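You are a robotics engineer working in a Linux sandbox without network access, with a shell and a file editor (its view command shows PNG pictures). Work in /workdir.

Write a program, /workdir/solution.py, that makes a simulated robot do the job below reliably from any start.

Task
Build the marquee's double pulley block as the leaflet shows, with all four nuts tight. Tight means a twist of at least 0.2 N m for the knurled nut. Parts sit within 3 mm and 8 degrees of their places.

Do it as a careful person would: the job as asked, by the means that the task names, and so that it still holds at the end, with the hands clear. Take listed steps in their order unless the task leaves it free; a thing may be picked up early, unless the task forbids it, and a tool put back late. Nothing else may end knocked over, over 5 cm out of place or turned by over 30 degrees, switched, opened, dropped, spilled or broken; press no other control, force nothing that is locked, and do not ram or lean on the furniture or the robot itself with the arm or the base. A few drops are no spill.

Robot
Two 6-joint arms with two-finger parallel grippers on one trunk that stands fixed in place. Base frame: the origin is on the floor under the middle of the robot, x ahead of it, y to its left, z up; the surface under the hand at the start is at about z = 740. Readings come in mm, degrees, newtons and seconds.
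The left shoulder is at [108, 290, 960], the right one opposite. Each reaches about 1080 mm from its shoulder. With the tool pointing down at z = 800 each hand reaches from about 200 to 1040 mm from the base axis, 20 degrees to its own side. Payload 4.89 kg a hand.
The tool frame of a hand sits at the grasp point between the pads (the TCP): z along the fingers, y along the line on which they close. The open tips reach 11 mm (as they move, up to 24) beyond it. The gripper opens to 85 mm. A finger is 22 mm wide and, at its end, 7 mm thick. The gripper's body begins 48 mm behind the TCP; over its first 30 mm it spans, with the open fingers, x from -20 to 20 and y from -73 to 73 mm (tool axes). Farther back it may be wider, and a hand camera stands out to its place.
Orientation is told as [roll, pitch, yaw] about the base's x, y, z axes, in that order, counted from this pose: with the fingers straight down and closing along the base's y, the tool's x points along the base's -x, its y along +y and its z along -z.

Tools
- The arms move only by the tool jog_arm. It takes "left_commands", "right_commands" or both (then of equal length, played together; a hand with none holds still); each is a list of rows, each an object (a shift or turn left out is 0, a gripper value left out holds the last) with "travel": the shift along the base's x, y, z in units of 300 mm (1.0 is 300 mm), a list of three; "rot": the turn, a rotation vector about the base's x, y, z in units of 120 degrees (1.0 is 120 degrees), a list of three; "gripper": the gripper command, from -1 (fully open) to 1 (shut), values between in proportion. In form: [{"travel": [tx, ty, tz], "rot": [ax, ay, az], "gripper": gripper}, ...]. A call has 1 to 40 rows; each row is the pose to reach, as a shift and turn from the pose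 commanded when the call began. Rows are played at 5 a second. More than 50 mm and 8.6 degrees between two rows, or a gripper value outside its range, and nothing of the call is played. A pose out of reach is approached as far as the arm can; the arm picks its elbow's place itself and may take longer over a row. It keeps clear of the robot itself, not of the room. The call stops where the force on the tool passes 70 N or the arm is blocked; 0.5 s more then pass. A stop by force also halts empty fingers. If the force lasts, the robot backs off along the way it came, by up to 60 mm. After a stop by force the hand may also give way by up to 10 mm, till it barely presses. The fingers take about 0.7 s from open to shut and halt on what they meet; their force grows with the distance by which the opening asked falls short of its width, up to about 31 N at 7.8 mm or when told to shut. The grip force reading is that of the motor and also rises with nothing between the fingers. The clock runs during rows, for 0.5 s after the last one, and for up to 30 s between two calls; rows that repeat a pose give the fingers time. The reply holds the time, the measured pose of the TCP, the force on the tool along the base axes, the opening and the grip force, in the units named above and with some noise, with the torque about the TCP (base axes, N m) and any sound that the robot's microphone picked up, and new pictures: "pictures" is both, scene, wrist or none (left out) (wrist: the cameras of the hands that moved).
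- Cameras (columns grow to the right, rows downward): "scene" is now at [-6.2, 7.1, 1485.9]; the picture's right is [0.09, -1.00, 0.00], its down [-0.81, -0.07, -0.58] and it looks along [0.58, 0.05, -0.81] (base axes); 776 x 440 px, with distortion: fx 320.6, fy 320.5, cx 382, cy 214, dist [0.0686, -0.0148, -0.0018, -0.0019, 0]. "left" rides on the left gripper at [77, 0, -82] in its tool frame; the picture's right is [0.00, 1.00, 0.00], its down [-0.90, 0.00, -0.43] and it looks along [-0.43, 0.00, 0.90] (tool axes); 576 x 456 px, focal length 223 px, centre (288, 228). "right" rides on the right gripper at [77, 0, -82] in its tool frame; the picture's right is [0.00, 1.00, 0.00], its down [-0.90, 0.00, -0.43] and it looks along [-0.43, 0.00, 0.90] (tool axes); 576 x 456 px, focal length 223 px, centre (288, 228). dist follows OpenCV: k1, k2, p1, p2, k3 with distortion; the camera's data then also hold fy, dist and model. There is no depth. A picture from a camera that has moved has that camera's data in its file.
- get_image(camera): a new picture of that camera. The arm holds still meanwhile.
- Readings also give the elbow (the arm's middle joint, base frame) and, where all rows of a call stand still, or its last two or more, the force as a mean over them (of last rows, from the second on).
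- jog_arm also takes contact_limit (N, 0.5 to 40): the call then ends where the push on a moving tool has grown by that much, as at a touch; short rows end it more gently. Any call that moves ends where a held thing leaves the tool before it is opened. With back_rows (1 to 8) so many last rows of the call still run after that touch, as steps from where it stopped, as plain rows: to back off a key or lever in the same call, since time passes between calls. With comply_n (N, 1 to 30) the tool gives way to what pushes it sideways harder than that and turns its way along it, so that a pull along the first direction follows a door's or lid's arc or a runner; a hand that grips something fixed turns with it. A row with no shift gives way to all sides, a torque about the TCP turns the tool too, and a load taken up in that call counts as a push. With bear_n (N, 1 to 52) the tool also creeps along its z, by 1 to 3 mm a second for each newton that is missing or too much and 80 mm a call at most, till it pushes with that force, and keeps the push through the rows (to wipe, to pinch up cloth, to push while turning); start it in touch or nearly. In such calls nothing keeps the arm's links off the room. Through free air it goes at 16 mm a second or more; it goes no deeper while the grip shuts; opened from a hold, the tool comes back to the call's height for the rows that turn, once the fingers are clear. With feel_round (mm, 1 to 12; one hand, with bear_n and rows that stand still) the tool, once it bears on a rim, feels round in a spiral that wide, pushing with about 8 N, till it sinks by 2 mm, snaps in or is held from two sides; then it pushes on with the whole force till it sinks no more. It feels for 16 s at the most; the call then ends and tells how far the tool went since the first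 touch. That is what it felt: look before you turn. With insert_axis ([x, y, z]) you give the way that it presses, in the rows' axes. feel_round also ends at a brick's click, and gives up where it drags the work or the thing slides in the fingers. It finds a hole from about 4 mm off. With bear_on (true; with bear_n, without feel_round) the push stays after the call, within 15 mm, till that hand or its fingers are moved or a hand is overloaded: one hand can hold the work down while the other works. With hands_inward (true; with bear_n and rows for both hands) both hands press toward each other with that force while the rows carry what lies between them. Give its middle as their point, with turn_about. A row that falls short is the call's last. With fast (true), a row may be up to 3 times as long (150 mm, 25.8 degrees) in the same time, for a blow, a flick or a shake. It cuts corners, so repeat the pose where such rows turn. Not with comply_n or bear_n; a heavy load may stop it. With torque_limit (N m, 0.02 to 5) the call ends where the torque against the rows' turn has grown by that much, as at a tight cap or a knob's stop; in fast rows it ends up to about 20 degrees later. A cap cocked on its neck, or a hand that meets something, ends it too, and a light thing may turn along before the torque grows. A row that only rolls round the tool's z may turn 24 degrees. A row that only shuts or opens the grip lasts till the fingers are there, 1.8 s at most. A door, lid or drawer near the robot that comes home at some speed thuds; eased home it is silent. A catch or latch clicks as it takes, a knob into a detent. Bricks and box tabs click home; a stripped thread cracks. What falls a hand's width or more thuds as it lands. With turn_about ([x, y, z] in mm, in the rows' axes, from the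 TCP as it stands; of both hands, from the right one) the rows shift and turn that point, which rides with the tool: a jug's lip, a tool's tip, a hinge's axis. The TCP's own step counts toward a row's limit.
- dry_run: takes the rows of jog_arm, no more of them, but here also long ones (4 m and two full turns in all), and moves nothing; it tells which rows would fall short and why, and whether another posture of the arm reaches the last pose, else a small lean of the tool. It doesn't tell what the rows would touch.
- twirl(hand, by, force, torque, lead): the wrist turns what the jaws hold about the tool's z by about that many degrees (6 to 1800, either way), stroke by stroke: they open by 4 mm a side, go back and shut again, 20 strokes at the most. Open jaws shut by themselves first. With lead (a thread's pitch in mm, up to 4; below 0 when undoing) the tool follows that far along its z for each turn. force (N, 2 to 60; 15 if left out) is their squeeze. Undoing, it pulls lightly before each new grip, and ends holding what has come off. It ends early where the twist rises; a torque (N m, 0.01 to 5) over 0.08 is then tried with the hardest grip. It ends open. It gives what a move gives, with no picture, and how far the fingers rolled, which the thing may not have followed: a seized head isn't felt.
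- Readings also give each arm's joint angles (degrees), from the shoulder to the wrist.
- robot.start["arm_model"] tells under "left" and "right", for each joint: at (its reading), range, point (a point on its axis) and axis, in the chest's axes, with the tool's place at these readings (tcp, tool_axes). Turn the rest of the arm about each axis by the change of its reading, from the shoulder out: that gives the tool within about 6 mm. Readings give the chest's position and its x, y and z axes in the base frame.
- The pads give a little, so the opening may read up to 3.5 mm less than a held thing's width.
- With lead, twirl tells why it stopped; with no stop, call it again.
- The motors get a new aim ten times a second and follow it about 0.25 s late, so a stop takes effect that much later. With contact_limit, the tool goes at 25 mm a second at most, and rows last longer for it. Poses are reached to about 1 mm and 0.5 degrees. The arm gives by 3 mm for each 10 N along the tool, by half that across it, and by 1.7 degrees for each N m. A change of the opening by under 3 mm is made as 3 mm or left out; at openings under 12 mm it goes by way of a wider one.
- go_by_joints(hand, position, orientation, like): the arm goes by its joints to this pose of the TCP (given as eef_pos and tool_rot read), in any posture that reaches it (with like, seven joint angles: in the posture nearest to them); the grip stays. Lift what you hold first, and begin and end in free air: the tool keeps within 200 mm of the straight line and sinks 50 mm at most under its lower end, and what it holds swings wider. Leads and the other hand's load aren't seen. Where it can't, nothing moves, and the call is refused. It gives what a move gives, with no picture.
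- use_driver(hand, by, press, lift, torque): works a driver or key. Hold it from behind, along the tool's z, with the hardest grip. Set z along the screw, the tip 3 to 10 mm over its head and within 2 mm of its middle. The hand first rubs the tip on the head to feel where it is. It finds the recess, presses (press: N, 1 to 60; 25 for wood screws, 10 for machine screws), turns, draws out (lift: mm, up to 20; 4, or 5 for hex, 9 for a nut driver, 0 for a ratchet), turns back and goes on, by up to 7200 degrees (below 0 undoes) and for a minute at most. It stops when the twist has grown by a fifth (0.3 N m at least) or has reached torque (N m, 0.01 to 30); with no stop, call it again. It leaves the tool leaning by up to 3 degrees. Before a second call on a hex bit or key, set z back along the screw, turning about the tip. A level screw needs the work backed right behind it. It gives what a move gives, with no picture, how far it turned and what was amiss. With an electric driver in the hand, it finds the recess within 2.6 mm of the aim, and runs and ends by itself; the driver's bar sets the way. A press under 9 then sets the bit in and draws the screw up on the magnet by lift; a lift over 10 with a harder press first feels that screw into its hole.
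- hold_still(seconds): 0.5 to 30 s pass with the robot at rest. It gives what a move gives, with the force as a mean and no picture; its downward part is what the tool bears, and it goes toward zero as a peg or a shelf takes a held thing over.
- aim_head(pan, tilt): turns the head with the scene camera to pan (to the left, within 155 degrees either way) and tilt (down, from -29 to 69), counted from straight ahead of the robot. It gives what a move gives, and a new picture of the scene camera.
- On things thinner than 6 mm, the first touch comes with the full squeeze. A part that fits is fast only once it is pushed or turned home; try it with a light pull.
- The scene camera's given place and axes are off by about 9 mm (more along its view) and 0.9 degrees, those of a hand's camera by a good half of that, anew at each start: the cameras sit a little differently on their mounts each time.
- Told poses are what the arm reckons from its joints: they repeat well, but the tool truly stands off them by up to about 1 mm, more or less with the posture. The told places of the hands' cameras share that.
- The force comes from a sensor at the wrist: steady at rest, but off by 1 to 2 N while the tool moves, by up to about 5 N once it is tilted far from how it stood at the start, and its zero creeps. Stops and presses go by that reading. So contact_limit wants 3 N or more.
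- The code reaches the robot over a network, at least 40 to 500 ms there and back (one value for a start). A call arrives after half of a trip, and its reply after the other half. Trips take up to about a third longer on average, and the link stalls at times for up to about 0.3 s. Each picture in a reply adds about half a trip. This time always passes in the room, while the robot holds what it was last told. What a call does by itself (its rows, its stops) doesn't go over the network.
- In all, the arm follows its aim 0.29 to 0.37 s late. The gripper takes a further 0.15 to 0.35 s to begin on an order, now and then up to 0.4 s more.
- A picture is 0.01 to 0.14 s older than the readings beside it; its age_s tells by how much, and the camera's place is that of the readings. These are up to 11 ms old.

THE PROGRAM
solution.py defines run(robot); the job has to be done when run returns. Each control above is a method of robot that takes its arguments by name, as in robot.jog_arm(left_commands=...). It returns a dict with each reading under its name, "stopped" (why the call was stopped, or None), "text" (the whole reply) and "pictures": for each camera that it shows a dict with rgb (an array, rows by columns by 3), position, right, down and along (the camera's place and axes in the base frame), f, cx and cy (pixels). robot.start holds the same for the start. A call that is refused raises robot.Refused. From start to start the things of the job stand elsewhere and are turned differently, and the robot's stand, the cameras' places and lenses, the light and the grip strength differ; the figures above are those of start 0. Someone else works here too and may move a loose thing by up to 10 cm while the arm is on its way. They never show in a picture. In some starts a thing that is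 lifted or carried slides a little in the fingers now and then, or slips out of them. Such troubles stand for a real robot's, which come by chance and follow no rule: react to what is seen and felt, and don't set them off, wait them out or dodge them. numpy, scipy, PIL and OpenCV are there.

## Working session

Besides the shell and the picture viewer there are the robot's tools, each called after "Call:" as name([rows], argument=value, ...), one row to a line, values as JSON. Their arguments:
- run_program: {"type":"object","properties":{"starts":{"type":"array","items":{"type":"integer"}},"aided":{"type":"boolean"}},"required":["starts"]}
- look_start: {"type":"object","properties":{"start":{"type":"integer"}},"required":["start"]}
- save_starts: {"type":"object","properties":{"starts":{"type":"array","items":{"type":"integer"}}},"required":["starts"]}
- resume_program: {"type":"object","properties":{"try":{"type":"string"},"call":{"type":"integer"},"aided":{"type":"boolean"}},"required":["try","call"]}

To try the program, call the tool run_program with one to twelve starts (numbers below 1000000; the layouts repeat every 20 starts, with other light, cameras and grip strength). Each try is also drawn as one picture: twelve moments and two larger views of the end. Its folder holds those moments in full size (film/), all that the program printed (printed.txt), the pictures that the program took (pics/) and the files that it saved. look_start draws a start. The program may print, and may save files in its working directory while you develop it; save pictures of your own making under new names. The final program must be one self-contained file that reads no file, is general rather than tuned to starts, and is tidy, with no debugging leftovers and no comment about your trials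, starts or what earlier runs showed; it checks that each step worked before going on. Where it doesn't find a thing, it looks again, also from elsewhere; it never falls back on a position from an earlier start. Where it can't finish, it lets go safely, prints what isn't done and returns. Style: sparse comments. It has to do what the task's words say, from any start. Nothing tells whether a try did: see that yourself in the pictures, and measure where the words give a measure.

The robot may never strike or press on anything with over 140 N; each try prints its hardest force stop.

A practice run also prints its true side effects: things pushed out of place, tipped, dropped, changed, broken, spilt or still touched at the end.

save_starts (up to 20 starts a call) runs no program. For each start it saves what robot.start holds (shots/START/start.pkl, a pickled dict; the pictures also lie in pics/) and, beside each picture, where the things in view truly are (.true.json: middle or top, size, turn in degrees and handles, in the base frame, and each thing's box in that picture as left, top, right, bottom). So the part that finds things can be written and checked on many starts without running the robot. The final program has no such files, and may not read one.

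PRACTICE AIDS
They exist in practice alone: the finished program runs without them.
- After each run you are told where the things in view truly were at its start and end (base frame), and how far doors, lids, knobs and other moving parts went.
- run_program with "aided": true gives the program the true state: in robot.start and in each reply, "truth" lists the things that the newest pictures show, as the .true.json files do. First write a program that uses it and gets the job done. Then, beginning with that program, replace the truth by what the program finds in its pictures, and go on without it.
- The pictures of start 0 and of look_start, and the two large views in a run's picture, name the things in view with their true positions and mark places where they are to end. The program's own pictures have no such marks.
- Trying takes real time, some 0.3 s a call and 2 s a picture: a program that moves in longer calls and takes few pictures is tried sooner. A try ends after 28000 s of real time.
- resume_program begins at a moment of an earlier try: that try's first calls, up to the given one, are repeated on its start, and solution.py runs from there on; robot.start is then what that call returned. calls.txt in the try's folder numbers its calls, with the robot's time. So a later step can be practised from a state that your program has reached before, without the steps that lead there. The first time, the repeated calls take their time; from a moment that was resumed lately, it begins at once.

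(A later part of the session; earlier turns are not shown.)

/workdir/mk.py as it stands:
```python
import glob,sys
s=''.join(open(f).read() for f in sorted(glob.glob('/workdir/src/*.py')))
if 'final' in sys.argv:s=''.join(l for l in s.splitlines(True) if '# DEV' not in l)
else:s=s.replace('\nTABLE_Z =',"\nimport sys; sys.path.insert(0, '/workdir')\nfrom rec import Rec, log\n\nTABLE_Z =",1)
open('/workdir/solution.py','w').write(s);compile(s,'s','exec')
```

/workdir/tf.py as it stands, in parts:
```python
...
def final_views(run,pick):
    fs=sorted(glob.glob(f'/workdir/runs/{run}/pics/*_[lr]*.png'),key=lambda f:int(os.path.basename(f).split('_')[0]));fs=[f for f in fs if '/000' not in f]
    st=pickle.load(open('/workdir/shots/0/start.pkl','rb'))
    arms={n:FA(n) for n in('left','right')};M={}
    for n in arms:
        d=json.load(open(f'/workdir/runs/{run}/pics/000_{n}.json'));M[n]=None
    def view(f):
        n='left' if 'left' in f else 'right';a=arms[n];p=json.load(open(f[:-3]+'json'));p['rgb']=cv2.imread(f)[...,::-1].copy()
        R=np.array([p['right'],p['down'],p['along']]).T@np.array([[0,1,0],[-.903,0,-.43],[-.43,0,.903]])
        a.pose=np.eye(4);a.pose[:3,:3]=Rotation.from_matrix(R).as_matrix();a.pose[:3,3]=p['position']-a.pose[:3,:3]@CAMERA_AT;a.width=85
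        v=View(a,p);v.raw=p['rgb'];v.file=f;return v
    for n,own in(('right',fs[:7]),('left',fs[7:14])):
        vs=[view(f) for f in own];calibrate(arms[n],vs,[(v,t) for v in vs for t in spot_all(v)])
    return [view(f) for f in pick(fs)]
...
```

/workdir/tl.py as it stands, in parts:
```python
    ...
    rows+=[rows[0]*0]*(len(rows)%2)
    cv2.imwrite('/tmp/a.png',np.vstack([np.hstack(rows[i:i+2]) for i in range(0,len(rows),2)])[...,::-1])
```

Call:
run_program(starts=[5,16,7], aided=true)

```text
start 5: the program ran to its end; ended at 257 s after 107 calls; force stops 0; side effects: none; picture: runs/032_start5/film.png
truly, at the start (base frame, mm): bolted cheek middle [498.0, -49.0, 779.0], turned -95.0 degrees; axle sleeve middle [390.0, -57.0, 758.0], turned 33.0 degrees; axle sleeve middle [432.0, -51.0, 758.0], turned 91.0 degrees; large sheave middle [486.0, 300.0, 748.0], turned 29.0 degrees; small sheave middle [410.0, 74.0, 748.0], turned 19.0 degrees; spacer middle [353.0, 183.0, 748.0], turned -116.0 degrees; spacer middle [569.0, 37.0, 748.0], turned -55.0 degrees; large sheave middle [582.0, 128.0, 748.0], turned 78.0 degrees; small sheave middle [336.0, 127.0, 748.0], turned 84.0 degrees; spacer middle [629.0, -116.0, 748.0], turned -43.0 degrees; spacer middle [367.0, -196.0, 748.0], turned -158.0 degrees; eye plate middle [598.0, -348.0, 758.0], turned -91.0 degrees; drilled cheek middle [397.0, -288.0, 746.0], turned 81.0 degrees; knurled nut middle [372.0, -484.0, 747.0], turned 48.0 degrees; knurled nut middle [323.0, -318.0, 747.0], turned -42.0 degrees; knurled nut middle [378.0, -110.0, 747.0], turned -164.0 degrees
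truly, at the end (base frame, mm): bolted cheek middle [498.0, -49.0, 779.0], turned -95.0 degrees; axle sleeve middle [390.0, -57.0, 758.0], turned 33.0 degrees; axle sleeve middle [432.0, -51.0, 758.0], turned 91.0 degrees; large sheave middle [486.0, 300.0, 748.0], turned 29.0 degrees; small sheave middle [410.0, 74.0, 748.0], turned 19.0 degrees; spacer middle [353.0, 183.0, 748.0], turned -116.0 degrees; spacer middle [569.0, 37.0, 748.0], turned -55.0 degrees; large sheave middle [582.0, 128.0, 748.0], turned 78.0 degrees; small sheave middle [336.0, 127.0, 748.0], turned 84.0 degrees; spacer middle [629.0, -116.0, 748.0], turned -43.0 degrees; spacer middle [367.0, -196.0, 748.0], turned -158.0 degrees; eye plate middle [598.0, -348.0, 758.0], turned -91.0 degrees; drilled cheek middle [397.0, -288.0, 746.0], turned 81.0 degrees; knurled nut middle [368.0, -496.0, 747.0], turned -12.0 degrees; knurled nut middle [323.0, -318.0, 747.0], turned -42.0 degrees; knurled nut middle [384.0, -127.0, 747.0], turned -164.0 degrees

start 16: the program ran to its end; ended at 272 s after 113 calls; force stops 0; side effects: none; picture: runs/032_start16/film.png
truly, at the start (base frame, mm): bolted cheek middle [677.0, 90.0, 779.0], turned 72.0 degrees; axle sleeve middle [619.0, 321.0, 758.0], turned 126.0 degrees; axle sleeve middle [573.0, 135.0, 758.0], turned 0.0 degrees; large sheave middle [488.0, 217.0, 748.0], turned -30.0 degrees; small sheave middle [430.0, 348.0, 748.0], turned -5.0 degrees; spacer middle [432.0, -123.0, 748.0], turned -10.0 degrees; spacer middle [369.0, 87.0, 748.0], turned 122.0 degrees; large sheave middle [573.0, 428.0, 748.0], turned -155.0 degrees; small sheave middle [504.0, 125.0, 748.0], turned 118.0 degrees; spacer middle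 [384.0, 254.0, 748.0], turned -131.0 degrees; spacer middle [390.0, -18.0, 748.0], turned -77.0 degrees; eye plate middle [708.0, -192.0, 758.0], turned -94.0 degrees; drilled cheek middle [504.0, -271.0, 746.0], turned -85.0 degrees; knurled nut middle [378.0, -227.0, 747.0], turned -16.0 degrees; knurled nut middle [571.0, 4.0, 747.0], turned 6.0 degrees; knurled nut middle [374.0, 147.0, 747.0], turned 76.0 degrees
truly, at the end (base frame, mm): bolted cheek middle [677.0, 90.0, 779.0], turned 72.0 degrees; axle sleeve middle [619.0, 321.0, 758.0], turned 126.0 degrees; axle sleeve middle [573.0, 135.0, 758.0], turned 0.0 degrees; large sheave middle [488.0, 217.0, 748.0], turned -30.0 degrees; small sheave middle [430.0, 348.0, 748.0], turned -5.0 degrees; spacer middle [432.0, -123.0, 748.0], turned -10.0 degrees; spacer middle [369.0, 87.0, 748.0], turned 122.0 degrees; large sheave middle [573.0, 428.0, 748.0], turned -155.0 degrees; small sheave middle [504.0, 125.0, 748.0], turned 118.0 degrees; spacer middle [384.0, 254.0, 748.0], turned -131.0 degrees; spacer middle [390.0, -18.0, 748.0], turned -77.0 degrees; eye plate middle [708.0, -192.0, 758.0], turned -94.0 degrees; drilled cheek middle [504.0, -271.0, 746.0], turned -85.0 degrees; knurled nut middle [378.0, -227.0, 747.0], turned -16.0 degrees; knurled nut middle [561.0, 16.0, 747.0], turned 9.0 degrees; knurled nut middle [374.0, 147.0, 747.0], turned 76.0 degrees

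start 7: the program ran to its end; ended at 308 s after 120 calls; force stops 0; side effects: none; picture: runs/032_start7/film.png
truly, at the start (base frame, mm): bolted cheek middle [572.0, 91.0, 779.0], turned -27.0 degrees; axle sleeve middle [751.0, 92.0, 758.0], turned 63.0 degrees; axle sleeve middle [446.0, 191.0, 758.0], turned -154.0 degrees; large sheave middle [566.0, 315.0, 748.0], turned 38.0 degrees; small sheave middle [515.0, 405.0, 748.0], turned 19.0 degrees; spacer middle [399.0, 158.0, 748.0], turned 101.0 degrees; spacer middle [688.0, 232.0, 748.0], turned 112.0 degrees; large sheave middle [426.0, 283.0, 748.0], turned -38.0 degrees; small sheave middle [479.0, -109.0, 748.0], turned 76.0 degrees; spacer middle [639.0, 247.0, 748.0], turned -175.0 degrees; spacer middle [434.0, 112.0, 748.0], turned -34.0 degrees; eye plate middle [695.0, -182.0, 758.0], turned -78.0 degrees; drilled cheek middle [363.0, -326.0, 746.0], turned 130.0 degrees; knurled nut middle [362.0, -391.0, 747.0], turned 31.0 degrees; knurled nut middle [484.0, -206.0, 747.0], turned 46.0 degrees; knurled nut middle [353.0, 48.0, 747.0], turned -23.0 degrees
truly, at the end (base frame, mm): bolted cheek middle [572.0, 91.0, 779.0], turned -27.0 degrees; axle sleeve middle [751.0, 92.0, 758.0], turned 63.0 degrees; axle sleeve middle [446.0, 191.0, 758.0], turned -154.0 degrees; large sheave middle [566.0, 315.0, 748.0], turned 38.0 degrees; small sheave middle [515.0, 405.0, 748.0], turned 19.0 degrees; spacer middle [399.0, 158.0, 748.0], turned 101.0 degrees; spacer middle [688.0, 232.0, 748.0], turned 112.0 degrees; large sheave middle [426.0, 283.0, 748.0], turned -38.0 degrees; small sheave middle [479.0, -109.0, 748.0], turned 76.0 degrees; spacer middle [639.0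, 247.0, 748.0], turned -175.0 degrees; spacer middle [434.0, 112.0, 748.0], turned -34.0 degrees; eye plate middle [695.0, -182.0, 758.0], turned -78.0 degrees; drilled cheek middle [363.0, -326.0, 746.0], turned 130.0 degrees; knurled nut middle [385.0, -482.0, 747.0], turned 34.0 degrees; knurled nut middle [484.0, -206.0, 747.0], turned 46.0 degrees; knurled nut middle [368.0, 48.0, 747.0], turned -32.0 degrees
```

```bash
cd /workdir && for s in 5 16 7; do ./lg 032_$s 0 999 150| grep -v '^ #' | grep -v '^CAL\|^STOCK'; echo; done
```

```text
TRUTH side [([372.0, -484.0, 747.0], 0), ([323.0, -318.0, 747.0], 0), ([384.0, -127.0, 753.0], 90)]
TRUTH side [([368.0, -479.0, 753.0], 90), ([323.0, -318.0, 747.0], 0), ([384.0, -127.0, 753.0], 90)]
===== now recover
EXAMINE knurled nut [ 369.56 -479. 880. ] [ 367.75 -480.4 753.07] [0.18 0.98 0. ] 0.92
EXAMINE knurled nut [ 386.65 -126.2 880. ] [ 385.2 -128.55 753.07] [ 0.2 -0.98 0. ] 0.88
plans [(8.4, 'right', ([ 366.41, -487.78, 753.07])), (9.6, 'right', ([ 383.7 , -121.21, 753.07]))]
found knurled nut [ 383.7 -121.21 753.07 60.72 74.35 -60.72] 1.07 1.0
LAID [ 384. -128. 747.5] [ 0. -0. 1.]
TRUTH laid [([368.0, -479.0, 753.0], 90), ([323.0, -318.0, 747.0], 0), ([384.0, -127.0, 747.0], 0)]
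plans [(7.3, 'right', ([ 366.41, -487.78, 753.07]))]
found knurled nut [ 366.41 -487.78 753.07 -61.68 73.83 61.68] 0.99 1.0
LAID [ 368. -496. 747.5] [0. 0. 1.]
TRUTH laid [([368.0, -496.0, 747.0], 0), ([323.0, -318.0, 747.0], 0), ([384.0, -127.0, 747.0], 0)]
plans [(9.2, 'right', ([ 323.6 , -320.56, 739.97])), (11.0, 'left', ([ 491.84, -191.85, 739.97])), (11.2, 'left', ([ 384., -128., 740.])), (10.7, 'rig
nuts [('Thing', ([ 323.6 , -320.56, 747.47])), ('Thing', ([ 491.84, -191.85, 747.47])), ('Thing', ([ 384. , -128. , 747.5])), ('Thing', ([ 368. , -496

TRUTH side [([378.0, -227.0, 747.0], 0), ([561.0, 17.0, 753.0], 90), ([374.0, 147.0, 747.0], 0)]
TRUTH side [([378.0, -227.0, 747.0], 0), ([561.0, 17.0, 753.0], 90), ([374.0, 147.0, 747.0], 0)]
===== now recover
EXAMINE knurled nut [ 417.61 -286.12 880. ] [ 415.2 -287.59 752.9 ] [0.15 0.99 0. ] 0.77
EXAMINE knurled nut [560.08 20.58 880. ] [560.43 16.69 752.9 ] [-0.35 0.94 0. ] 0.79
plans [(10.6, 'left', ([ 414.04, -295. , 752.9 ])), (5.8, 'left', ([563.04, 9.66, 752.9 ]))]
found knurled nut [ 414.04 -295. 752.9 -62.69 73.26 62.69] 1.06 1.0
LAID [ 416. -288. 747.5] [0. 0. 1.]
TRUTH laid [([378.0, -227.0, 747.0], 0), ([561.0, 17.0, 753.0], 90), ([374.0, 147.0, 747.0], 0)]
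plans [(5.8, 'left', ([563.04, 9.66, 752.9 ]))]
found knurled nut [563.04 9.66 752.9 -84.03 58.39 84.03] 1.02 1.0
LAID [560. 16. 747.5] [0. 0. 1.]
TRUTH laid [([378.0, -227.0, 747.0], 0), ([561.0, 16.0, 747.0], 0), ([374.0, 147.0, 747.0], 0)]
plans [(11.2, 'left', ([374.24, 145.91, 739.87])), (11.2, 'right', ([ 377.9 , -227.13, 739.87])), (11.2, 'right', ([ 416., -288., 740.])), (11.2, 'lef
nuts [('Thing', ([374.24, 145.91, 747.37])), ('Thing', ([ 377.9 , -227.13, 747.37])), ('Thing', ([ 416. , -288. , 747.5])), ('Thing', ([560. , 16. , 7

TRUTH side [([362.0, -391.0, 747.0], 0), ([484.0, -206.0, 747.0], 0), ([367.0, 46.0, 753.0], 90)]
TRUTH side [([384.0, -464.0, 753.0], 90), ([484.0, -206.0, 747.0], 0), ([367.0, 46.0, 753.0], 90)]
===== now recover
EXAMINE knurled nut [ 383.94 -464.25 880. ] [ 382.33 -466.07 753. ] [0.34 0.94 0. ] 0.92
EXAMINE knurled nut [ 365.84 -332.13 880. ] [ 415.48 -386.75 756.98] [ 0.51 -0.52 -0.68] 0.25
EXAMINE knurled nut [366.44 48.98 880. ] [367.62 45.56 753. ] [-0.77 0.64 0. ] 0.95
plans [(8.3, 'right', ([ 379.77, -473.12, 753. ])), (11.1, 'left', ([373.41, 40.79, 753. ]))]
found knurled nut [ 373.41 40.79 753. -104.4 37.51 104.4 ] 0.74 1.0
LAID [368. 48. 747.5] [0. 0. 1.]
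TRUTH laid [([384.0, -464.0, 753.0], 90), ([484.0, -206.0, 747.0], 0), ([368.0, 48.0, 747.0], 0)]
plans [(8.3, 'right', ([ 379.77, -473.12, 753. ]))]
found knurled nut [ 379.77 -473.12 753. -54.37 77.58 54.37] 0.99 1.0
LAID [ 384. -480. 747.5] [0. 0. 1.]
TRUTH laid [([385.0, -482.0, 747.0], 0), ([484.0, -206.0, 747.0], 0), ([368.0, 48.0, 747.0], 0)]
plans [(11.2, 'right', ([ 536.09, -355.6 , 739.9 ])), (11.2, 'right', ([ 479.47, -208.33, 739.9 ])), (11.2, 'right', ([368., 48., 740.])), (11.1, 'rig
nuts [('Thing', ([ 536.09, -355.6 , 747.4 ])), ('Thing', ([ 479.47, -208.33, 747.4 ])), ('Thing', ([368. , 48. , 747.5])), ('Thing', ([ 384. , -480. ,
```

```bash
cd /workdir && echo '{}' > cfg.json && python mk.py final && awk 'length>120' solution.py; grep -n 'log(\|DEV\|open(' solution.py; python -m pyflakes solution.py 2>/dev/null; cp solution.py final_v3.py; cp -r src src_bak7; wc -l solution.py
```

```text
327:        r, g, b = np.moveaxis(np.log((self.read(self.rgb, self.project(points)) + 4) / (self.table + 4)), -1, 0)
1617 solution.py
```

Call:
run_program(starts=[130,131,132,133,134,135,136,137])

```text
start 130: the program ran to its end; ended at 1296 s after 659 calls; force stops 0; side effects: none; picture: runs/033_start130/film.png
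truly, at the start (base frame, mm): bolted cheek middle [609.0, 205.0, 779.0], turned -176.0 degrees; axle sleeve middle [472.0, 469.0, 758.0], turned -165.0 degrees; axle sleeve middle [428.0, 110.0, 758.0], turned -81.0 degrees; large sheave middle [771.0, 107.0, 748.0], turned 87.0 degrees; small sheave middle [399.0, 187.0, 748.0], turned 149.0 degrees; spacer middle [416.0, -17.0, 748.0], turned -16.0 degrees; spacer middle [526.0, 322.0, 748.0], turned -118.0 degrees; large sheave middle [638.0, 309.0, 748.0], turned -154.0 degrees; small sheave middle [764.0, 389.0, 748.0], turned -121.0 degrees; spacer middle [472.0, 401.0, 748.0], turned -4.0 degrees; spacer middle [694.0, 85.0, 748.0], turned 137.0 degrees; eye plate middle [739.0, -139.0, 758.0], turned -95.0 degrees; drilled cheek middle [517.0, -22.0, 746.0], turned 94.0 degrees; knurled nut middle [489.0, -189.0, 747.0], turned -108.0 degrees; knurled nut middle [538.0, -306.0, 747.0], turned -100.0 degrees; knurled nut middle [443.0, -86.0, 747.0], turned -141.0 degrees
truly, at the end (base frame, mm): bolted cheek middle [641.0, 136.0, 779.0], turned -91.0 degrees; large sheave middle [641.0, 162.0, 781.0], turned -180.0 degrees; small sheave middle [640.0, 105.0, 781.0], turned -118.0 degrees; large sheave middle [641.0, 162.0, 760.0], turned -87.0 degrees; small sheave middle [640.0, 105.0, 760.0], turned -52.0 degrees; spacer middle [640.0, 53.0, 760.0], turned -105.0 degrees; eye plate middle [641.0, 157.0, 771.0], turned -91.0 degrees; drilled cheek middle [641.0, 136.0, 796.0], turned -91.0 degrees; knurled nut middle [642.0, 217.0, 809.0], turned 5.0 degrees; knurled nut middle [640.0, 53.0, 809.0], turned 152.0 degrees; knurled nut middle [641.0, 162.0, 809.0], turned -30.0 degrees; knurled nut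 middle [640.0, 105.0, 809.0], turned -110.0 degrees
Trying again: the axle sleeve left the fingers.
Trying again: the axle sleeve left the fingers.
Trying again: the large sheave left the fingers.
Trying again: the eye plate left the fingers.
Trying again: the large sheave left the fingers.
The nut on bolt 1 took a twist of 0.34 N m.
The nut on bolt 2 took a twist of 0.32 N m.
The nut on bolt 3 took a twist of 0.33 N m.
The nut on bolt 4 took a twist of 0.31 N m.

start 131: the program ran to its end; ended at 941 s after 458 calls; force stops 0; side effects: none; picture: runs/033_start131/film.png
truly, at the start (base frame, mm): bolted cheek middle [605.0, 48.0, 779.0], turned -85.0 degrees; axle sleeve middle [576.0, -96.0, 758.0], turned 179.0 degrees; axle sleeve middle [500.0, -16.0, 758.0], turned 69.0 degrees; large sheave middle [467.0, 147.0, 748.0], turned -100.0 degrees; small sheave middle [789.0, 340.0, 748.0], turned 36.0 degrees; spacer middle [405.0, -111.0, 748.0], turned -53.0 degrees; spacer middle [523.0, 41.0, 748.0], turned -148.0 degrees; large sheave middle [426.0, 286.0, 748.0], turned 45.0 degrees; small sheave middle [419.0, 61.0, 748.0], turned -88.0 degrees; spacer middle [501.0, -124.0, 748.0], turned -160.0 degrees; spacer middle [527.0, 282.0, 748.0], turned -131.0 degrees; eye plate middle [641.0, -228.0, 758.0], turned -90.0 degrees; drilled cheek middle [437.0, -364.0, 746.0], turned 5.0 degrees; knurled nut middle [449.0, -9.0, 747.0], turned 47.0 degrees; knurled nut middle [466.0, -68.0, 747.0], turned 45.0 degrees; knurled nut middle [420.0, -201.0, 747.0], turned 68.0 degrees
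truly, at the end (base frame, mm): bolted cheek middle [610.0, 47.0, 779.0], turned -87.0 degrees; large sheave middle [609.0, 74.0, 760.0], turned -42.0 degrees; small sheave middle [612.0, 17.0, 781.0], turned 48.0 degrees; spacer middle [614.0, -36.0, 781.0], turned -101.0 degrees; large sheave middle [610.0, 73.0, 781.0], turned 70.0 degrees; small sheave middle [612.0, 16.0, 760.0], turned -105.0 degrees; spacer middle [614.0, -36.0, 760.0], turned 142.0 degrees; eye plate middle [610.0, 68.0, 771.0], turned -88.0 degrees; drilled cheek middle [611.0, 47.0, 796.0], turned -88.0 degrees; knurled nut middle [607.0, 128.0, 809.0], turned 91.0 degrees; knurled nut middle [614.0, -36.0, 809.0], turned -93.0 degrees; knurled nut middle [611.0, 16.0, 809.0], turned 65.0 degrees; knurled nut middle [609.0, 73.0, 809.0], turned -112.0 degrees; plate rest middle [595.0, -240.0, 748.0], turned -90.0 degrees
Trying again: the large sheave is no longer where it was seen.
The nut on bolt 1 took a twist of 0.39 N m.
The nut on bolt 2 took a twist of 0.38 N m.
The nut on bolt 3 took a twist of 0.39 N m.
The nut on bolt 4 took a twist of 0.42 N m.

start 132: the program ran to its end; ended at 1472 s after 669 calls; force stops 0; side effects: none; picture: runs/033_start132/film.png
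truly, at the start (base frame, mm): bolted cheek middle [541.0, 51.0, 779.0], turned 56.0 degrees; axle sleeve middle [371.0, 50.0, 758.0], turned 20.0 degrees; axle sleeve middle [430.0, -48.0, 758.0], turned -81.0 degrees; large sheave middle [343.0, 288.0, 748.0], turned -94.0 degrees; small sheave middle [489.0, 248.0, 748.0], turned -52.0 degrees; spacer middle [405.0, 144.0, 748.0], turned 127.0 degrees; spacer middle [492.0, -212.0, 748.0], turned 153.0 degrees; large sheave middle [595.0, 261.0, 748.0], turned 107.0 degrees; small sheave middle [296.0, -24.0, 748.0], turned -41.0 degrees; spacer middle [312.0, 179.0, 748.0], turned -149.0 degrees; spacer middle [353.0, -298.0, 748.0], turned 126.0 degrees; eye plate middle [591.0, -322.0, 758.0], turned -87.0 degrees; drilled cheek middle [287.0, -147.0, 746.0], turned 141.0 degrees; knurled nut middle [415.0, -145.0, 747.0], turned -87.0 degrees; knurled nut middle [424.0, 29.0, 747.0], turned -93.0 degrees; knurled nut middle [610.0, -89.0, 747.0], turned -32.0 degrees
truly, at the end (base frame, mm): bolted cheek middle [447.0, 96.0, 779.0], turned 16.0 degrees; eye plate middle [427.0, 91.0, 771.0], turned 16.0 degrees; drilled cheek middle [447.0, 97.0, 796.0], turned 16.0 degrees; knurled nut middle [422.0, 89.0, 809.0], turned -34.0 degrees; knurled nut middle [357.0, 37.0, 747.0], turned 45.0 degrees; knurled nut middle [369.0, 74.0, 809.0], turned -131.0 degrees; knurled nut middle [477.0, 105.0, 809.0], turned 103.0 degrees; plate rest middle [546.0, -336.0, 748.0], turned -87.0 degrees
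Trying again: the eye plate left the fingers.
Trying again: the eye plate doesn't sit in the fingers as it should.
Trying again: there is no free place for the eye plate.
Trying again: the eye plate doesn't sit in the fingers as it should.
Trying again: the eye plate left the fingers.
Trying again: the block isn't where it was.
Trying again: the spacer doesn't sit in the fingers as it should.
Trying again: the spacer is no longer where it was seen.
Trying again: the knurled nut is no longer where it was seen.
Trying again: the fingers met something beside the knurled nut.
Trying again: the knurled nut is no longer where it was seen.
Trying again: the knurled nut is no longer where it was seen.
Trying again: the knurled nut is no longer where it was seen.
Trying again: the knurled nut is no longer where it was seen.
Trying again: the fingers met something beside the knurled nut.
Trying again: the fingers met something beside the knurled nut.
Trying again: the fingers met something beside the knurled nut.
Stopped: the knurled nut is no longer where it was seen.
Not done: knurled nut on bolt 4.
Not done: tightening the nut on bolt 1.
Not done: tightening the nut on bolt 2.
Not done: tightening the nut on bolt 3.
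Not done: tightening the nut on bolt 4.

start 133: the program ran to its end; ended at 1394 s after 675 calls; force stops 0; side effects: none; picture: runs/033_start133/film.png
truly, at the start (base frame, mm): bolted cheek middle [558.0, 282.0, 779.0], turned 104.0 degrees; axle sleeve middle [469.0, 452.0, 758.0], turned -83.0 degrees; axle sleeve middle [760.0, 325.0, 758.0], turned 141.0 degrees; large sheave middle [681.0, 318.0, 748.0], turned -75.0 degrees; small sheave middle [512.0, 109.0, 748.0], turned -141.0 degrees; spacer middle [394.0, 250.0, 748.0], turned 75.0 degrees; spacer middle [399.0, 132.0, 748.0], turned 27.0 degrees; large sheave middle [456.0, 245.0, 748.0], turned 100.0 degrees; small sheave middle [675.0, 212.0, 748.0], turned -70.0 degrees; spacer middle [575.0, 16.0, 748.0], turned 69.0 degrees; spacer middle [582.0, 124.0, 748.0], turned 161.0 degrees; eye plate middle [584.0, -217.0, 758.0], turned -75.0 degrees; drilled cheek middle [702.0, 48.0, 746.0], turned -90.0 degrees; knurled nut middle [369.0, -99.0, 747.0], turned 67.0 degrees; knurled nut middle [462.0, -33.0, 747.0], turned -6.0 degrees; knurled nut middle [367.0, -44.0, 747.0], turned 84.0 degrees
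truly, at the end (base frame, mm): bolted cheek middle [556.0, 138.0, 779.0], turned 86.0 degrees; large sheave middle [554.0, 112.0, 760.0], turned -114.0 degrees; large sheave middle [554.0, 112.0, 781.0], turned 70.0 degrees; eye plate middle [555.0, 117.0, 771.0], turned 86.0 degrees; drilled cheek middle [556.0, 138.0, 796.0], turned 86.0 degrees; knurled nut middle [550.0, 57.0, 809.0], turned 2.0 degrees; knurled nut middle [562.0, 221.0, 809.0], turned 85.0 degrees; knurled nut middle [554.0, 112.0, 809.0], turned 85.0 degrees; knurled nut middle [558.0, 169.0, 809.0], turned -161.0 degrees; plate rest middle [542.0, -241.0, 748.0], turned -75.0 degrees
Trying again: the axle sleeve left the fingers.
Trying again: the large sheave is no longer where it was seen.
Trying again: the block isn't where it was.
Trying again: the block isn't where it was.
The nut on bolt 1 took a twist of 0.23 N m.
The nut on bolt 2 took a twist of 0.26 N m.
The nut on bolt 3 took a twist of 0.22 N m.
The nut on bolt 4 took a twist of 0.26 N m.

start 134: the program ran to its end; ended at 1144 s after 504 calls; force stops 0; side effects: none; picture: runs/033_start134/film.png
truly, at the start (base frame, mm): bolted cheek middle [603.0, 56.0, 779.0], turned -90.0 degrees; axle sleeve middle [691.0, 31.0, 758.0], turned -143.0 degrees; axle sleeve middle [543.0, -63.0, 758.0], turned 30.0 degrees; large sheave middle [518.0, 221.0, 748.0], turned -154.0 degrees; small sheave middle [662.0, 337.0, 748.0], turned -136.0 degrees; spacer middle [774.0, 205.0, 748.0], turned 116.0 degrees; spacer middle [696.0, -9.0, 748.0], turned -141.0 degrees; large sheave middle [503.0, 106.0, 748.0], turned -78.0 degrees; small sheave middle [486.0, 316.0, 748.0], turned 41.0 degrees; spacer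 middle [474.0, -117.0, 748.0], turned 121.0 degrees; spacer middle [676.0, 163.0, 748.0], turned -121.0 degrees; eye plate middle [706.0, -229.0, 758.0], turned -69.0 degrees; drilled cheek middle [588.0, -426.0, 746.0], turned 155.0 degrees; knurled nut middle [600.0, -88.0, 747.0], turned 147.0 degrees; knurled nut middle [403.0, 127.0, 747.0], turned 135.0 degrees; knurled nut middle [409.0, -72.0, 747.0], turned -166.0 degrees
truly, at the end (base frame, mm): bolted cheek middle [603.0, 54.0, 779.0], turned -92.0 degrees; large sheave middle [604.0, 80.0, 781.0], turned -156.0 degrees; spacer middle [600.0, -29.0, 781.0], turned 147.0 degrees; large sheave middle [604.0, 80.0, 760.0], turned -81.0 degrees; small sheave middle [602.0, 23.0, 760.0], turned -17.0 degrees; spacer middle [600.0, -29.0, 760.0], turned 162.0 degrees; eye plate middle [604.0, 75.0, 771.0], turned -92.0 degrees; drilled cheek middle [603.0, 54.0, 796.0], turned -93.0 degrees; knurled nut middle [600.0, -29.0, 809.0], turned 96.0 degrees; knurled nut middle [602.0, 23.0, 809.0], turned 91.0 degrees; knurled nut middle [604.0, 80.0, 809.0], turned -157.0 degrees; knurled nut middle [606.0, 135.0, 809.0], turned -33.0 degrees
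Trying again: the axle sleeve left the fingers.
The nut on bolt 1 took a twist of 0.39 N m.
The nut on bolt 2 took a twist of 0.38 N m.
The nut on bolt 3 took a twist of 0.33 N m.
The nut on bolt 4 took a twist of 0.35 N m.

start 135: the program ran to its end; ended at 1083 s after 525 calls; force stops 0; side effects: none; picture: runs/033_start135/film.png
truly, at the start (base frame, mm): bolted cheek middle [628.0, 204.0, 779.0], turned 159.0 degrees; axle sleeve middle [479.0, 217.0, 758.0], turned -179.0 degrees; axle sleeve middle [461.0, 328.0, 758.0], turned 130.0 degrees; large sheave middle [751.0, 378.0, 748.0], turned 145.0 degrees; small sheave middle [532.0, 357.0, 748.0], turned -67.0 degrees; spacer middle [513.0, -74.0, 748.0], turned 154.0 degrees; spacer middle [667.0, 91.0, 748.0], turned -84.0 degrees; large sheave middle [427.0, 239.0, 748.0], turned -178.0 degrees; small sheave middle [527.0, 75.0, 748.0], turned -6.0 degrees; spacer middle [486.0, -26.0, 748.0], turned -177.0 degrees; eye plate middle [714.0, -246.0, 758.0], turned -107.0 degrees; drilled cheek middle [549.0, -181.0, 759.0], turned -178.0 degrees; knurled nut middle [690.0, -19.0, 747.0], turned -116.0 degrees; knurled nut middle [526.0, -327.0, 747.0], turned -162.0 degrees; knurled nut middle [451.0, 134.0, 747.0], turned 88.0 degrees; knurled nut middle [597.0, 59.0, 747.0], turned 135.0 degrees
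truly, at the end (base frame, mm): bolted cheek middle [639.0, 139.0, 779.0], turned 89.0 degrees; large sheave middle [638.0, 113.0, 781.0], turned 63.0 degrees; small sheave middle [639.0, 170.0, 760.0], turned -153.0 degrees; large sheave middle [638.0, 113.0, 760.0], turned 110.0 degrees; small sheave middle [639.0, 170.0, 781.0], turned -63.0 degrees; eye plate middle [638.0, 119.0, 771.0], turned 88.0 degrees; drilled cheek middle [639.0, 139.0, 796.0], turned 88.0 degrees; knurled nut middle [637.0, 58.0, 809.0], turned 159.0 degrees; knurled nut middle [641.0, 222.0, 809.0], turned -92.0 degrees; knurled nut middle [638.0, 113.0, 809.0], turned 17.0 degrees; knurled nut middle [639.0, 170.0, 809.0], turned 68.0 degrees
Trying again: the large sheave is no longer where it was seen.
Trying again: the block isn't where it was.
Trying again: the left hand doesn't reach the knurled nut.
The nut on bolt 1 took a twist of 0.35 N m.
The nut on bolt 2 took a twist of 0.35 N m.
The nut on bolt 3 took a twist of 0.37 N m.
The nut on bolt 4 took a twist of 0.39 N m.

start 136: the program ran to its end; ended at 981 s after 459 calls; force stops 0; side effects: none; picture: runs/033_start136/film.png
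truly, at the start (base frame, mm): bolted cheek middle [677.0, 90.0, 779.0], turned 72.0 degrees; axle sleeve middle [619.0, 321.0, 758.0], turned 126.0 degrees; axle sleeve middle [573.0, 135.0, 758.0], turned 0.0 degrees; large sheave middle [488.0, 217.0, 748.0], turned -30.0 degrees; small sheave middle [430.0, 348.0, 748.0], turned -5.0 degrees; spacer middle [432.0, -123.0, 748.0], turned -10.0 degrees; spacer middle [369.0, 87.0, 748.0], turned 122.0 degrees; large sheave middle [573.0, 428.0, 748.0], turned -155.0 degrees; small sheave middle [504.0, 125.0, 748.0], turned 118.0 degrees; spacer middle [384.0, 254.0, 748.0], turned -131.0 degrees; spacer middle [390.0, -18.0, 748.0], turned -77.0 degrees; eye plate middle [708.0, -192.0, 758.0], turned -94.0 degrees; drilled cheek middle [504.0, -271.0, 746.0], turned -85.0 degrees; knurled nut middle [378.0, -227.0, 747.0], turned -16.0 degrees; knurled nut middle [571.0, 4.0, 747.0], turned 6.0 degrees; knurled nut middle [374.0, 147.0, 747.0], turned 76.0 degrees
truly, at the end (base frame, mm): bolted cheek middle [678.0, 89.0, 779.0], turned 69.0 degrees; large sheave middle [669.0, 65.0, 781.0], turned -52.0 degrees; spacer middle [649.0, 14.0, 781.0], turned -81.0 degrees; large sheave middle [669.0, 65.0, 760.0], turned 129.0 degrees; eye plate middle [671.0, 70.0, 771.0], turned 68.0 degrees; drilled cheek middle [678.0, 89.0, 796.0], turned 68.0 degrees; knurled nut middle [649.0, 14.0, 809.0], turned -153.0 degrees; knurled nut middle [690.0, 118.0, 809.0], turned 33.0 degrees; knurled nut middle [708.0, 166.0, 809.0], turned 147.0 degrees; knurled nut middle [669.0, 65.0, 809.0], turned -69.0 degrees
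Trying again: the spacer is no longer where it was seen.
The nut on bolt 1 took a twist of 0.35 N m.
The nut on bolt 2 took a twist of 0.39 N m.
The nut on bolt 3 took a twist of 0.38 N m.
The nut on bolt 4 took a twist of 0.36 N m.

start 137: the program ran to its end; ended at 1340 s after 527 calls; force stops 0; side effects: none; picture: runs/033_start137/film.png
truly, at the start (base frame, mm): bolted cheek middle [701.0, 47.0, 779.0], turned -32.0 degrees; axle sleeve middle [413.0, -73.0, 758.0], turned 58.0 degrees; axle sleeve middle [622.0, 431.0, 758.0], turned 173.0 degrees; large sheave middle [705.0, 365.0, 748.0], turned 33.0 degrees; small sheave middle [471.0, 221.0, 748.0], turned 158.0 degrees; spacer middle [707.0, 261.0, 748.0], turned -159.0 degrees; spacer middle [458.0, 287.0, 748.0], turned 169.0 degrees; large sheave middle [634.0, 208.0, 748.0], turned 40.0 degrees; small sheave middle [474.0, 103.0, 748.0], turned -50.0 degrees; spacer middle [542.0, 139.0, 748.0], turned -89.0 degrees; spacer middle [427.0, -236.0, 748.0], turned 1.0 degrees; eye plate middle [731.0, -226.0, 758.0], turned -81.0 degrees; drilled cheek middle [542.0, -100.0, 756.0], turned 180.0 degrees; knurled nut middle [492.0, -169.0, 747.0], turned 151.0 degrees; knurled nut middle [394.0, -31.0, 747.0], turned 104.0 degrees; knurled nut middle [414.0, -379.0, 747.0], turned 152.0 degrees
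truly, at the end (base frame, mm): bolted cheek middle [689.0, 39.0, 779.0], turned -91.0 degrees; large sheave middle [690.0, 65.0, 760.0], turned -59.0 degrees; small sheave middle [688.0, 8.0, 760.0], turned 85.0 degrees; large sheave middle [689.0, 65.0, 781.0], turned -68.0 degrees; small sheave middle [688.0, 8.0, 781.0], turned -112.0 degrees; spacer middle [686.0, -44.0, 781.0], turned -172.0 degrees; spacer middle [687.0, -44.0, 760.0], turned -39.0 degrees; eye plate middle [689.0, 60.0, 771.0], turned -91.0 degrees; drilled cheek middle [688.0, 39.0, 796.0], turned -91.0 degrees; knurled nut middle [688.0, 8.0, 809.0], turned 92.0 degrees; knurled nut middle [689.0, 65.0, 809.0], turned 36.0 degrees; knurled nut middle [687.0, -44.0, 809.0], turned 65.0 degrees; knurled nut middle [690.0, 120.0, 809.0], turned 167.0 degrees
Trying again: the large sheave is no longer where it was seen.
Trying again: the large sheave doesn't sit in the fingers as it should.
The nut on bolt 1 took a twist of 0.36 N m.
The nut on bolt 2 took a twist of 0.36 N m.
The nut on bolt 3 took a twist of 0.38 N m.
The nut on bolt 4 took a twist of 0.38 N m.
```

View /workdir/runs/033_start132/film.png

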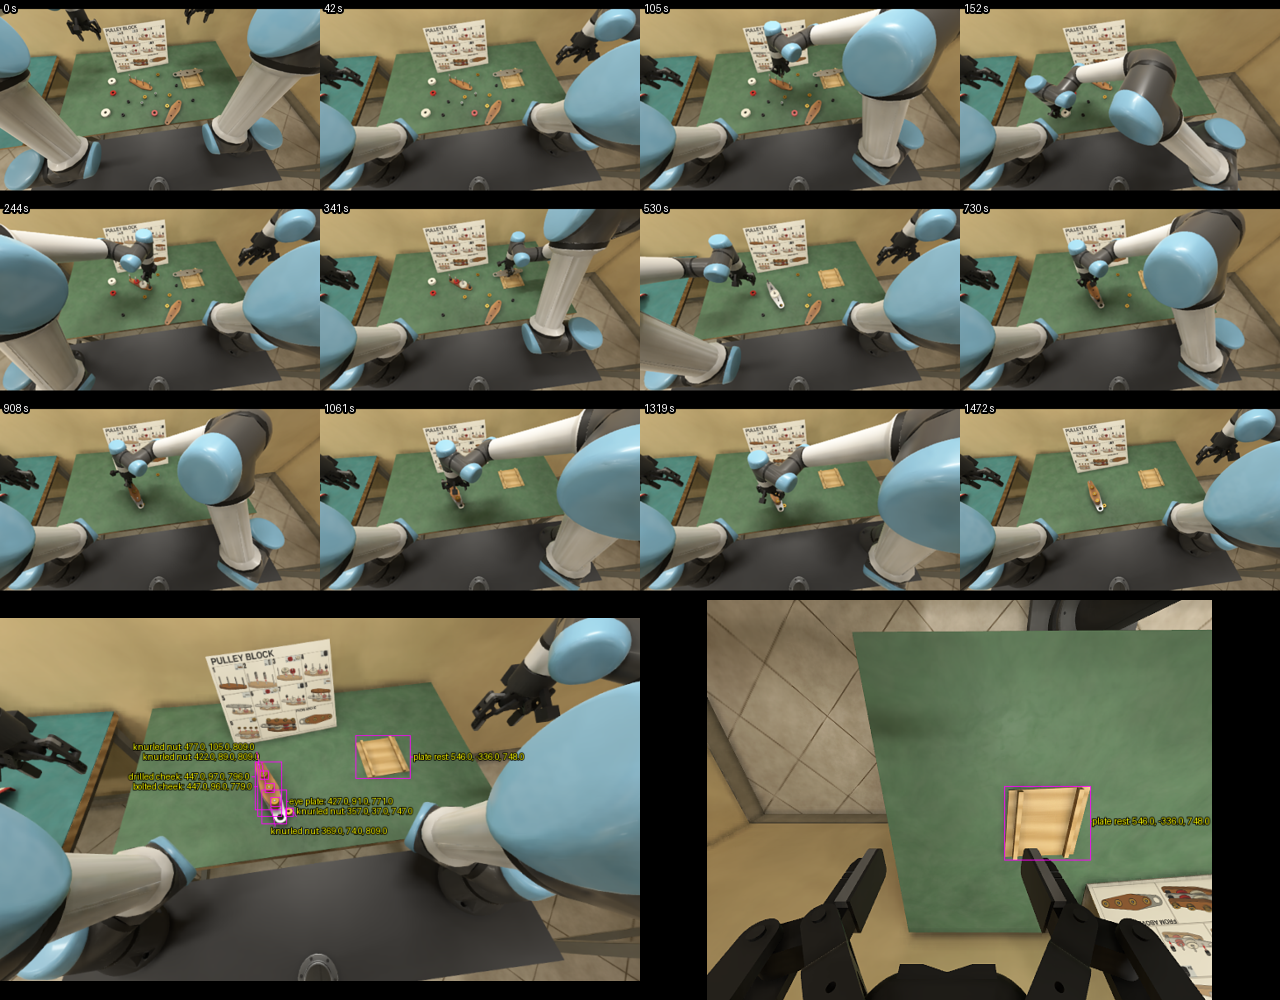

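```bash
cd /workdir; ls runs/033_start132; ls runs/033_start132/pics/*.png | wc -l; head -c 600 runs/033_start132/calls.txt; echo; tail -n 12 runs/033_start132/calls.txt | cut -c1-200; ls runs/033_start132/pics | tail -5
```

```text
calls.txt
film
film.png
pics
printed.txt
solution.py
223
1 3.0 s jog_arm
2 5.8 s jog_arm
3 6.1 s get_image
4 8.7 s jog_arm
5 8.9 s get_image
6 11.9 s jog_arm
7 12.1 s get_image
8 14.7 s jog_arm
9 14.9 s get_image
10 23.7 s jog_arm
11 23.9 s get_image
12 29.2 s jog_arm
13 29.4 s get_image
14 34.9 s jog_arm
15 35.2 s get_image
16 41.6 s jog_arm
17 44.0 s jog_arm
18 44.2 s get_image
19 46.8 s jog_arm
20 47.1 s get_image
21 49.7 s jog_arm
22 49.9 s get_image
23 52.5 s jog_arm
24 52.7 s get_image
25 63.4 s jog_arm
26 63.6 s get_image
27 68.8 s jog_arm
28 69.0 s get_image
29 74.2 s jog_arm
30 74.4 s get_image
31 91.3 s jog_arm
32 95.0 s jog_arm
33 95.2 s 
658 1439.2 s jog_arm
659 1439.4 s get_image
660 1447.2 s jog_arm
661 1447.4 s get_image
662 1450.6 s jog_arm
663 1450.8 s get_image
664 1454.0 s jog_arm
665 1454.2 s get_image
666 1463.2 s jog_arm
667 1466.9 s jog_arm
668 1467.1 s get_image
669 1472.0 s jog_arm
723_right.png
725_right.json
725_right.png
729_left.json
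729_left.png
```

```bash
cd /workdir && cat > fv.py <<'E'
# montage of a final try's pictures by index: fv.py run i j ...
import sys,glob,os,json,cv2,numpy as np
run=sys.argv[1]
fs=sorted(glob.glob(f'/workdir/runs/{run}/pics/*_[lr]*.png'),key=lambda f:int(os.path.basename(f).split('_')[0]));fs=[f for f in fs if '/000' not in f]
calls=[l.split() for l in open(f'/workdir/runs/{run}/calls.txt') if 'get_image' in l]
def info(i):
    p=json.load(open(fs[i][:-3]+'json'));R=np.array([p['right'],p['down'],p['along']]).T@np.array([[0,1,0],[-.903,0,-.43],[-.43,0,.903]])
    t=p['position']-R@(77,0,-82);return f"{i}:#{calls[i][0]} {calls[i][1][:-2]}s {os.path.basename(fs[i]).split('_')[1][0]} {t[0]:.0f},{t[1]:.0f},{t[2]:.0f}"
if sys.argv[2]=='list':
    print(' | '.join(info(i) for i in range(int(sys.argv[3]),min(len(calls),int(sys.argv[4])))));sys.exit()
ims=[]
for i in map(int,sys.argv[2:]):
    im=cv2.resize(cv2.imread(fs[i])[20:400,48:528],(384,304),interpolation=cv2.INTER_AREA);cv2.putText(im,info(i),(3,14),0,.5,(0,255,255));ims.append(im)
ims+=[ims[0]*0]*(-len(ims)%4)
cv2.imwrite('/tmp/a.png',np.vstack([np.hstack(ims[i:i+4]) for i in range(0,len(ims),4)]))
E
python fv.py 033_start132 list 36 82;  python fv.py 033_start132 list 125 220
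```

```text
36:#121 266s r 587,119,852 | 37:#127 278s r 587,119,869 | 38:#129 284s r 590,-318,869 | 39:#131 287s r 590,-318,790 | 40:#134 291s r 590,-318,767 | 41:#140 303s r 526,30,869 | 42:#142 306s r 526,30,869 | 43:#144 311s r 526,30,870 | 44:#146 315s r 599,-301,890 | 45:#148 319s r 588,-228,879 | 46:#150 322s r 588,-228,879 | 47:#152 326s r 588,-227,880 | 48:#154 333s r 590,-318,870 | 49:#156 335s r 589,-317,791 | 50:#159 340s r 590,-318,768 | 51:#163 350s r 467,69,841 | 52:#165 352s r 583,-10,841 | 53:#173 372s r 526,29,869 | 54:#175 376s r 526,29,869 | 55:#177 380s r 525,29,870 | 56:#179 384s r 614,-10,889 | 57:#181 387s r 586,-3,879 | 58:#183 391s r 587,-3,880 | 59:#185 394s r 587,-4,880 | 60:#187 398s r 608,26,869 | 61:#189 401s r 608,26,785 | 62:#192 406s r 608,26,761 | 63:#195 411s r 490,103,850 | 64:#197 414s r 604,23,851 | 65:#201 420s r 534,-80,863 | 66:#208 432s r 524,30,869 | 67:#210 434s r 439,91,869 | 68:#212 438s r 440,91,869 | 69:#214 442s r 439,91,870 | 70:#216 447s r 564,-81,890 | 71:#218 450s r 510,-107,879 | 72:#220 453s r 510,-106,880 | 73:#222 457s r 510,-106,880 | 74:#224 460s r 508,-111,870 | 75:#226 463s r 508,-110,783 | 76:#229 468s r 508,-110,759 | 77:#232 474s r 413,156,848 | 78:#234 477s r 466,27,849 | 79:#242 492s r 439,91,870 | 80:#245 500s l 595,260,869 | 81:#247 503s l 595,261,786
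125:#434 927s r 492,110,870 | 126:#437 937s l 610,-88,869 | 127:#439 941s l 610,-89,790 | 128:#444 952s l 389,72,852 | 129:#449 959s l 388,72,836 | 130:#468 1030s l 388,71,829 | 131:#470 1032s l 388,71,869 | 132:#473 1041s r 366,47,869 | 133:#475 1044s r 396,47,889 | 134:#477 1047s r 256,20,879 | 135:#479 1050s r 256,20,880 | 136:#481 1054s r 256,20,880 | 137:#483 1061s r 399,59,889 | 138:#485 1064s r 399,-121,889 | 139:#487 1067s r 364,40,879 | 140:#489 1070s r 365,40,879 | 141:#491 1074s r 364,40,879 | 142:#493 1078s r 367,44,870 | 143:#499 1091s r 397,44,889 | 144:#501 1093s r 254,20,879 | 145:#503 1097s r 254,20,879 | 146:#505 1100s r 254,20,879 | 147:#507 1107s r 399,59,890 | 148:#509 1111s r 399,-121,889 | 149:#511 1113s r 365,40,879 | 150:#513 1116s r 364,40,880 | 151:#515 1120s r 364,40,880 | 152:#518 1133s l 366,49,869 | 153:#520 1137s l 397,50,889 | 154:#522 1139s l 400,60,889 | 155:#524 1142s l 400,-119,889 | 156:#526 1147s l 365,42,879 | 157:#528 1150s l 366,42,879 | 158:#530 1154s l 366,43,880 | 159:#533 1165s r 365,47,869 | 160:#535 1169s r 395,46,889 | 161:#537 1171s r 254,21,879 | 162:#539 1175s r 253,22,879 | 163:#541 1178s r 253,22,880 | 164:#543 1186s r 399,59,890 | 165:#545 1189s r 399,-121,889 | 166:#547 1192s r 364,40,880 | 167:#549 1195s r 364,40,879 | 168:#551 1198s r 364,40,880 | 169:#554 1213s l 367,50,869 | 170:#556 1217s l 398,50,889 | 171:#558 1220s l 401,60,889 | 172:#560 1224s l 400,-119,889 | 173:#562 1228s l 366,42,880 | 174:#564 1232s l 366,42,880 | 175:#566 1235s l 366,42,880 | 176:#569 1248s r 365,47,869 | 177:#571 1251s r 396,47,889 | 178:#573 1254s r 258,19,880 | 179:#575 1257s r 257,19,880 | 180:#577 1261s r 257,19,880 | 181:#579 1268s r 399,60,889 | 182:#581 1272s r 399,-121,890 | 183:#583 1275s r 364,40,879 | 184:#585 1278s r 364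,40,879 | 185:#587 1282s r 364,40,879 | 186:#589 1289s r 365,49,870 | 187:#595 1302s r 395,49,889 | 188:#597 1305s r 255,23,879 | 189:#599 1308s r 255,23,880 | 190:#601 1311s r 254,23,880 | 191:#603 1319s r 359,88,879 | 192:#605 1322s r 359,88,880 | 193:#607 1326s r 359,88,880 | 194:#609 1334s r 358,27,879 | 195:#611 1337s r 358,27,879 | 196:#613 1341s r 358,27,879 | 197:#615 1349s r 358,38,869 | 198:#621 1360s r 388,39,890 | 199:#623 1362s r 250,2,878 | 200:#625 1366s r 250,3,880 | 201:#627 1369s r 250,3,880 | 202:#629 1376s r 364,93,879 | 203:#631 1380s r 364,92,879 | 204:#633 1383s r 364,92,879 | 205:#635 1391s r 358,28,880 | 206:#637 1394s r 358,29,880 | 207:#639 1398s r 358,28,880 | 208:#641 1405s r 357,37,869 | 209:#647 1416s r 388,38,890 | 210:#649 1418s r 250,1,879 | 211:#651 1422s r 250,1,880 | 212:#653 1425s r 250,1,880 | 213:#655 1432s r 369,96,879 | 214:#657 1436s r 368,96,880 | 215:#659 1439s r 369,96,880 | 216:#661 1447s r 359,27,880 | 217:#663 1450s r 358,28,880 | 218:#665 1454s r 359,28,880 | 219:#668 1467s l 357,40,869
```

```bash
cd /workdir && python fv.py 033_start132 41 48 50 51 52 53 60 62 63 64 65 66 && cp /tmp/a.png /tmp/b.png && python fv.py 033_start132 67 74 77 132 133 140 142 152 197 208 217 219
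```

```text
(no output)
```

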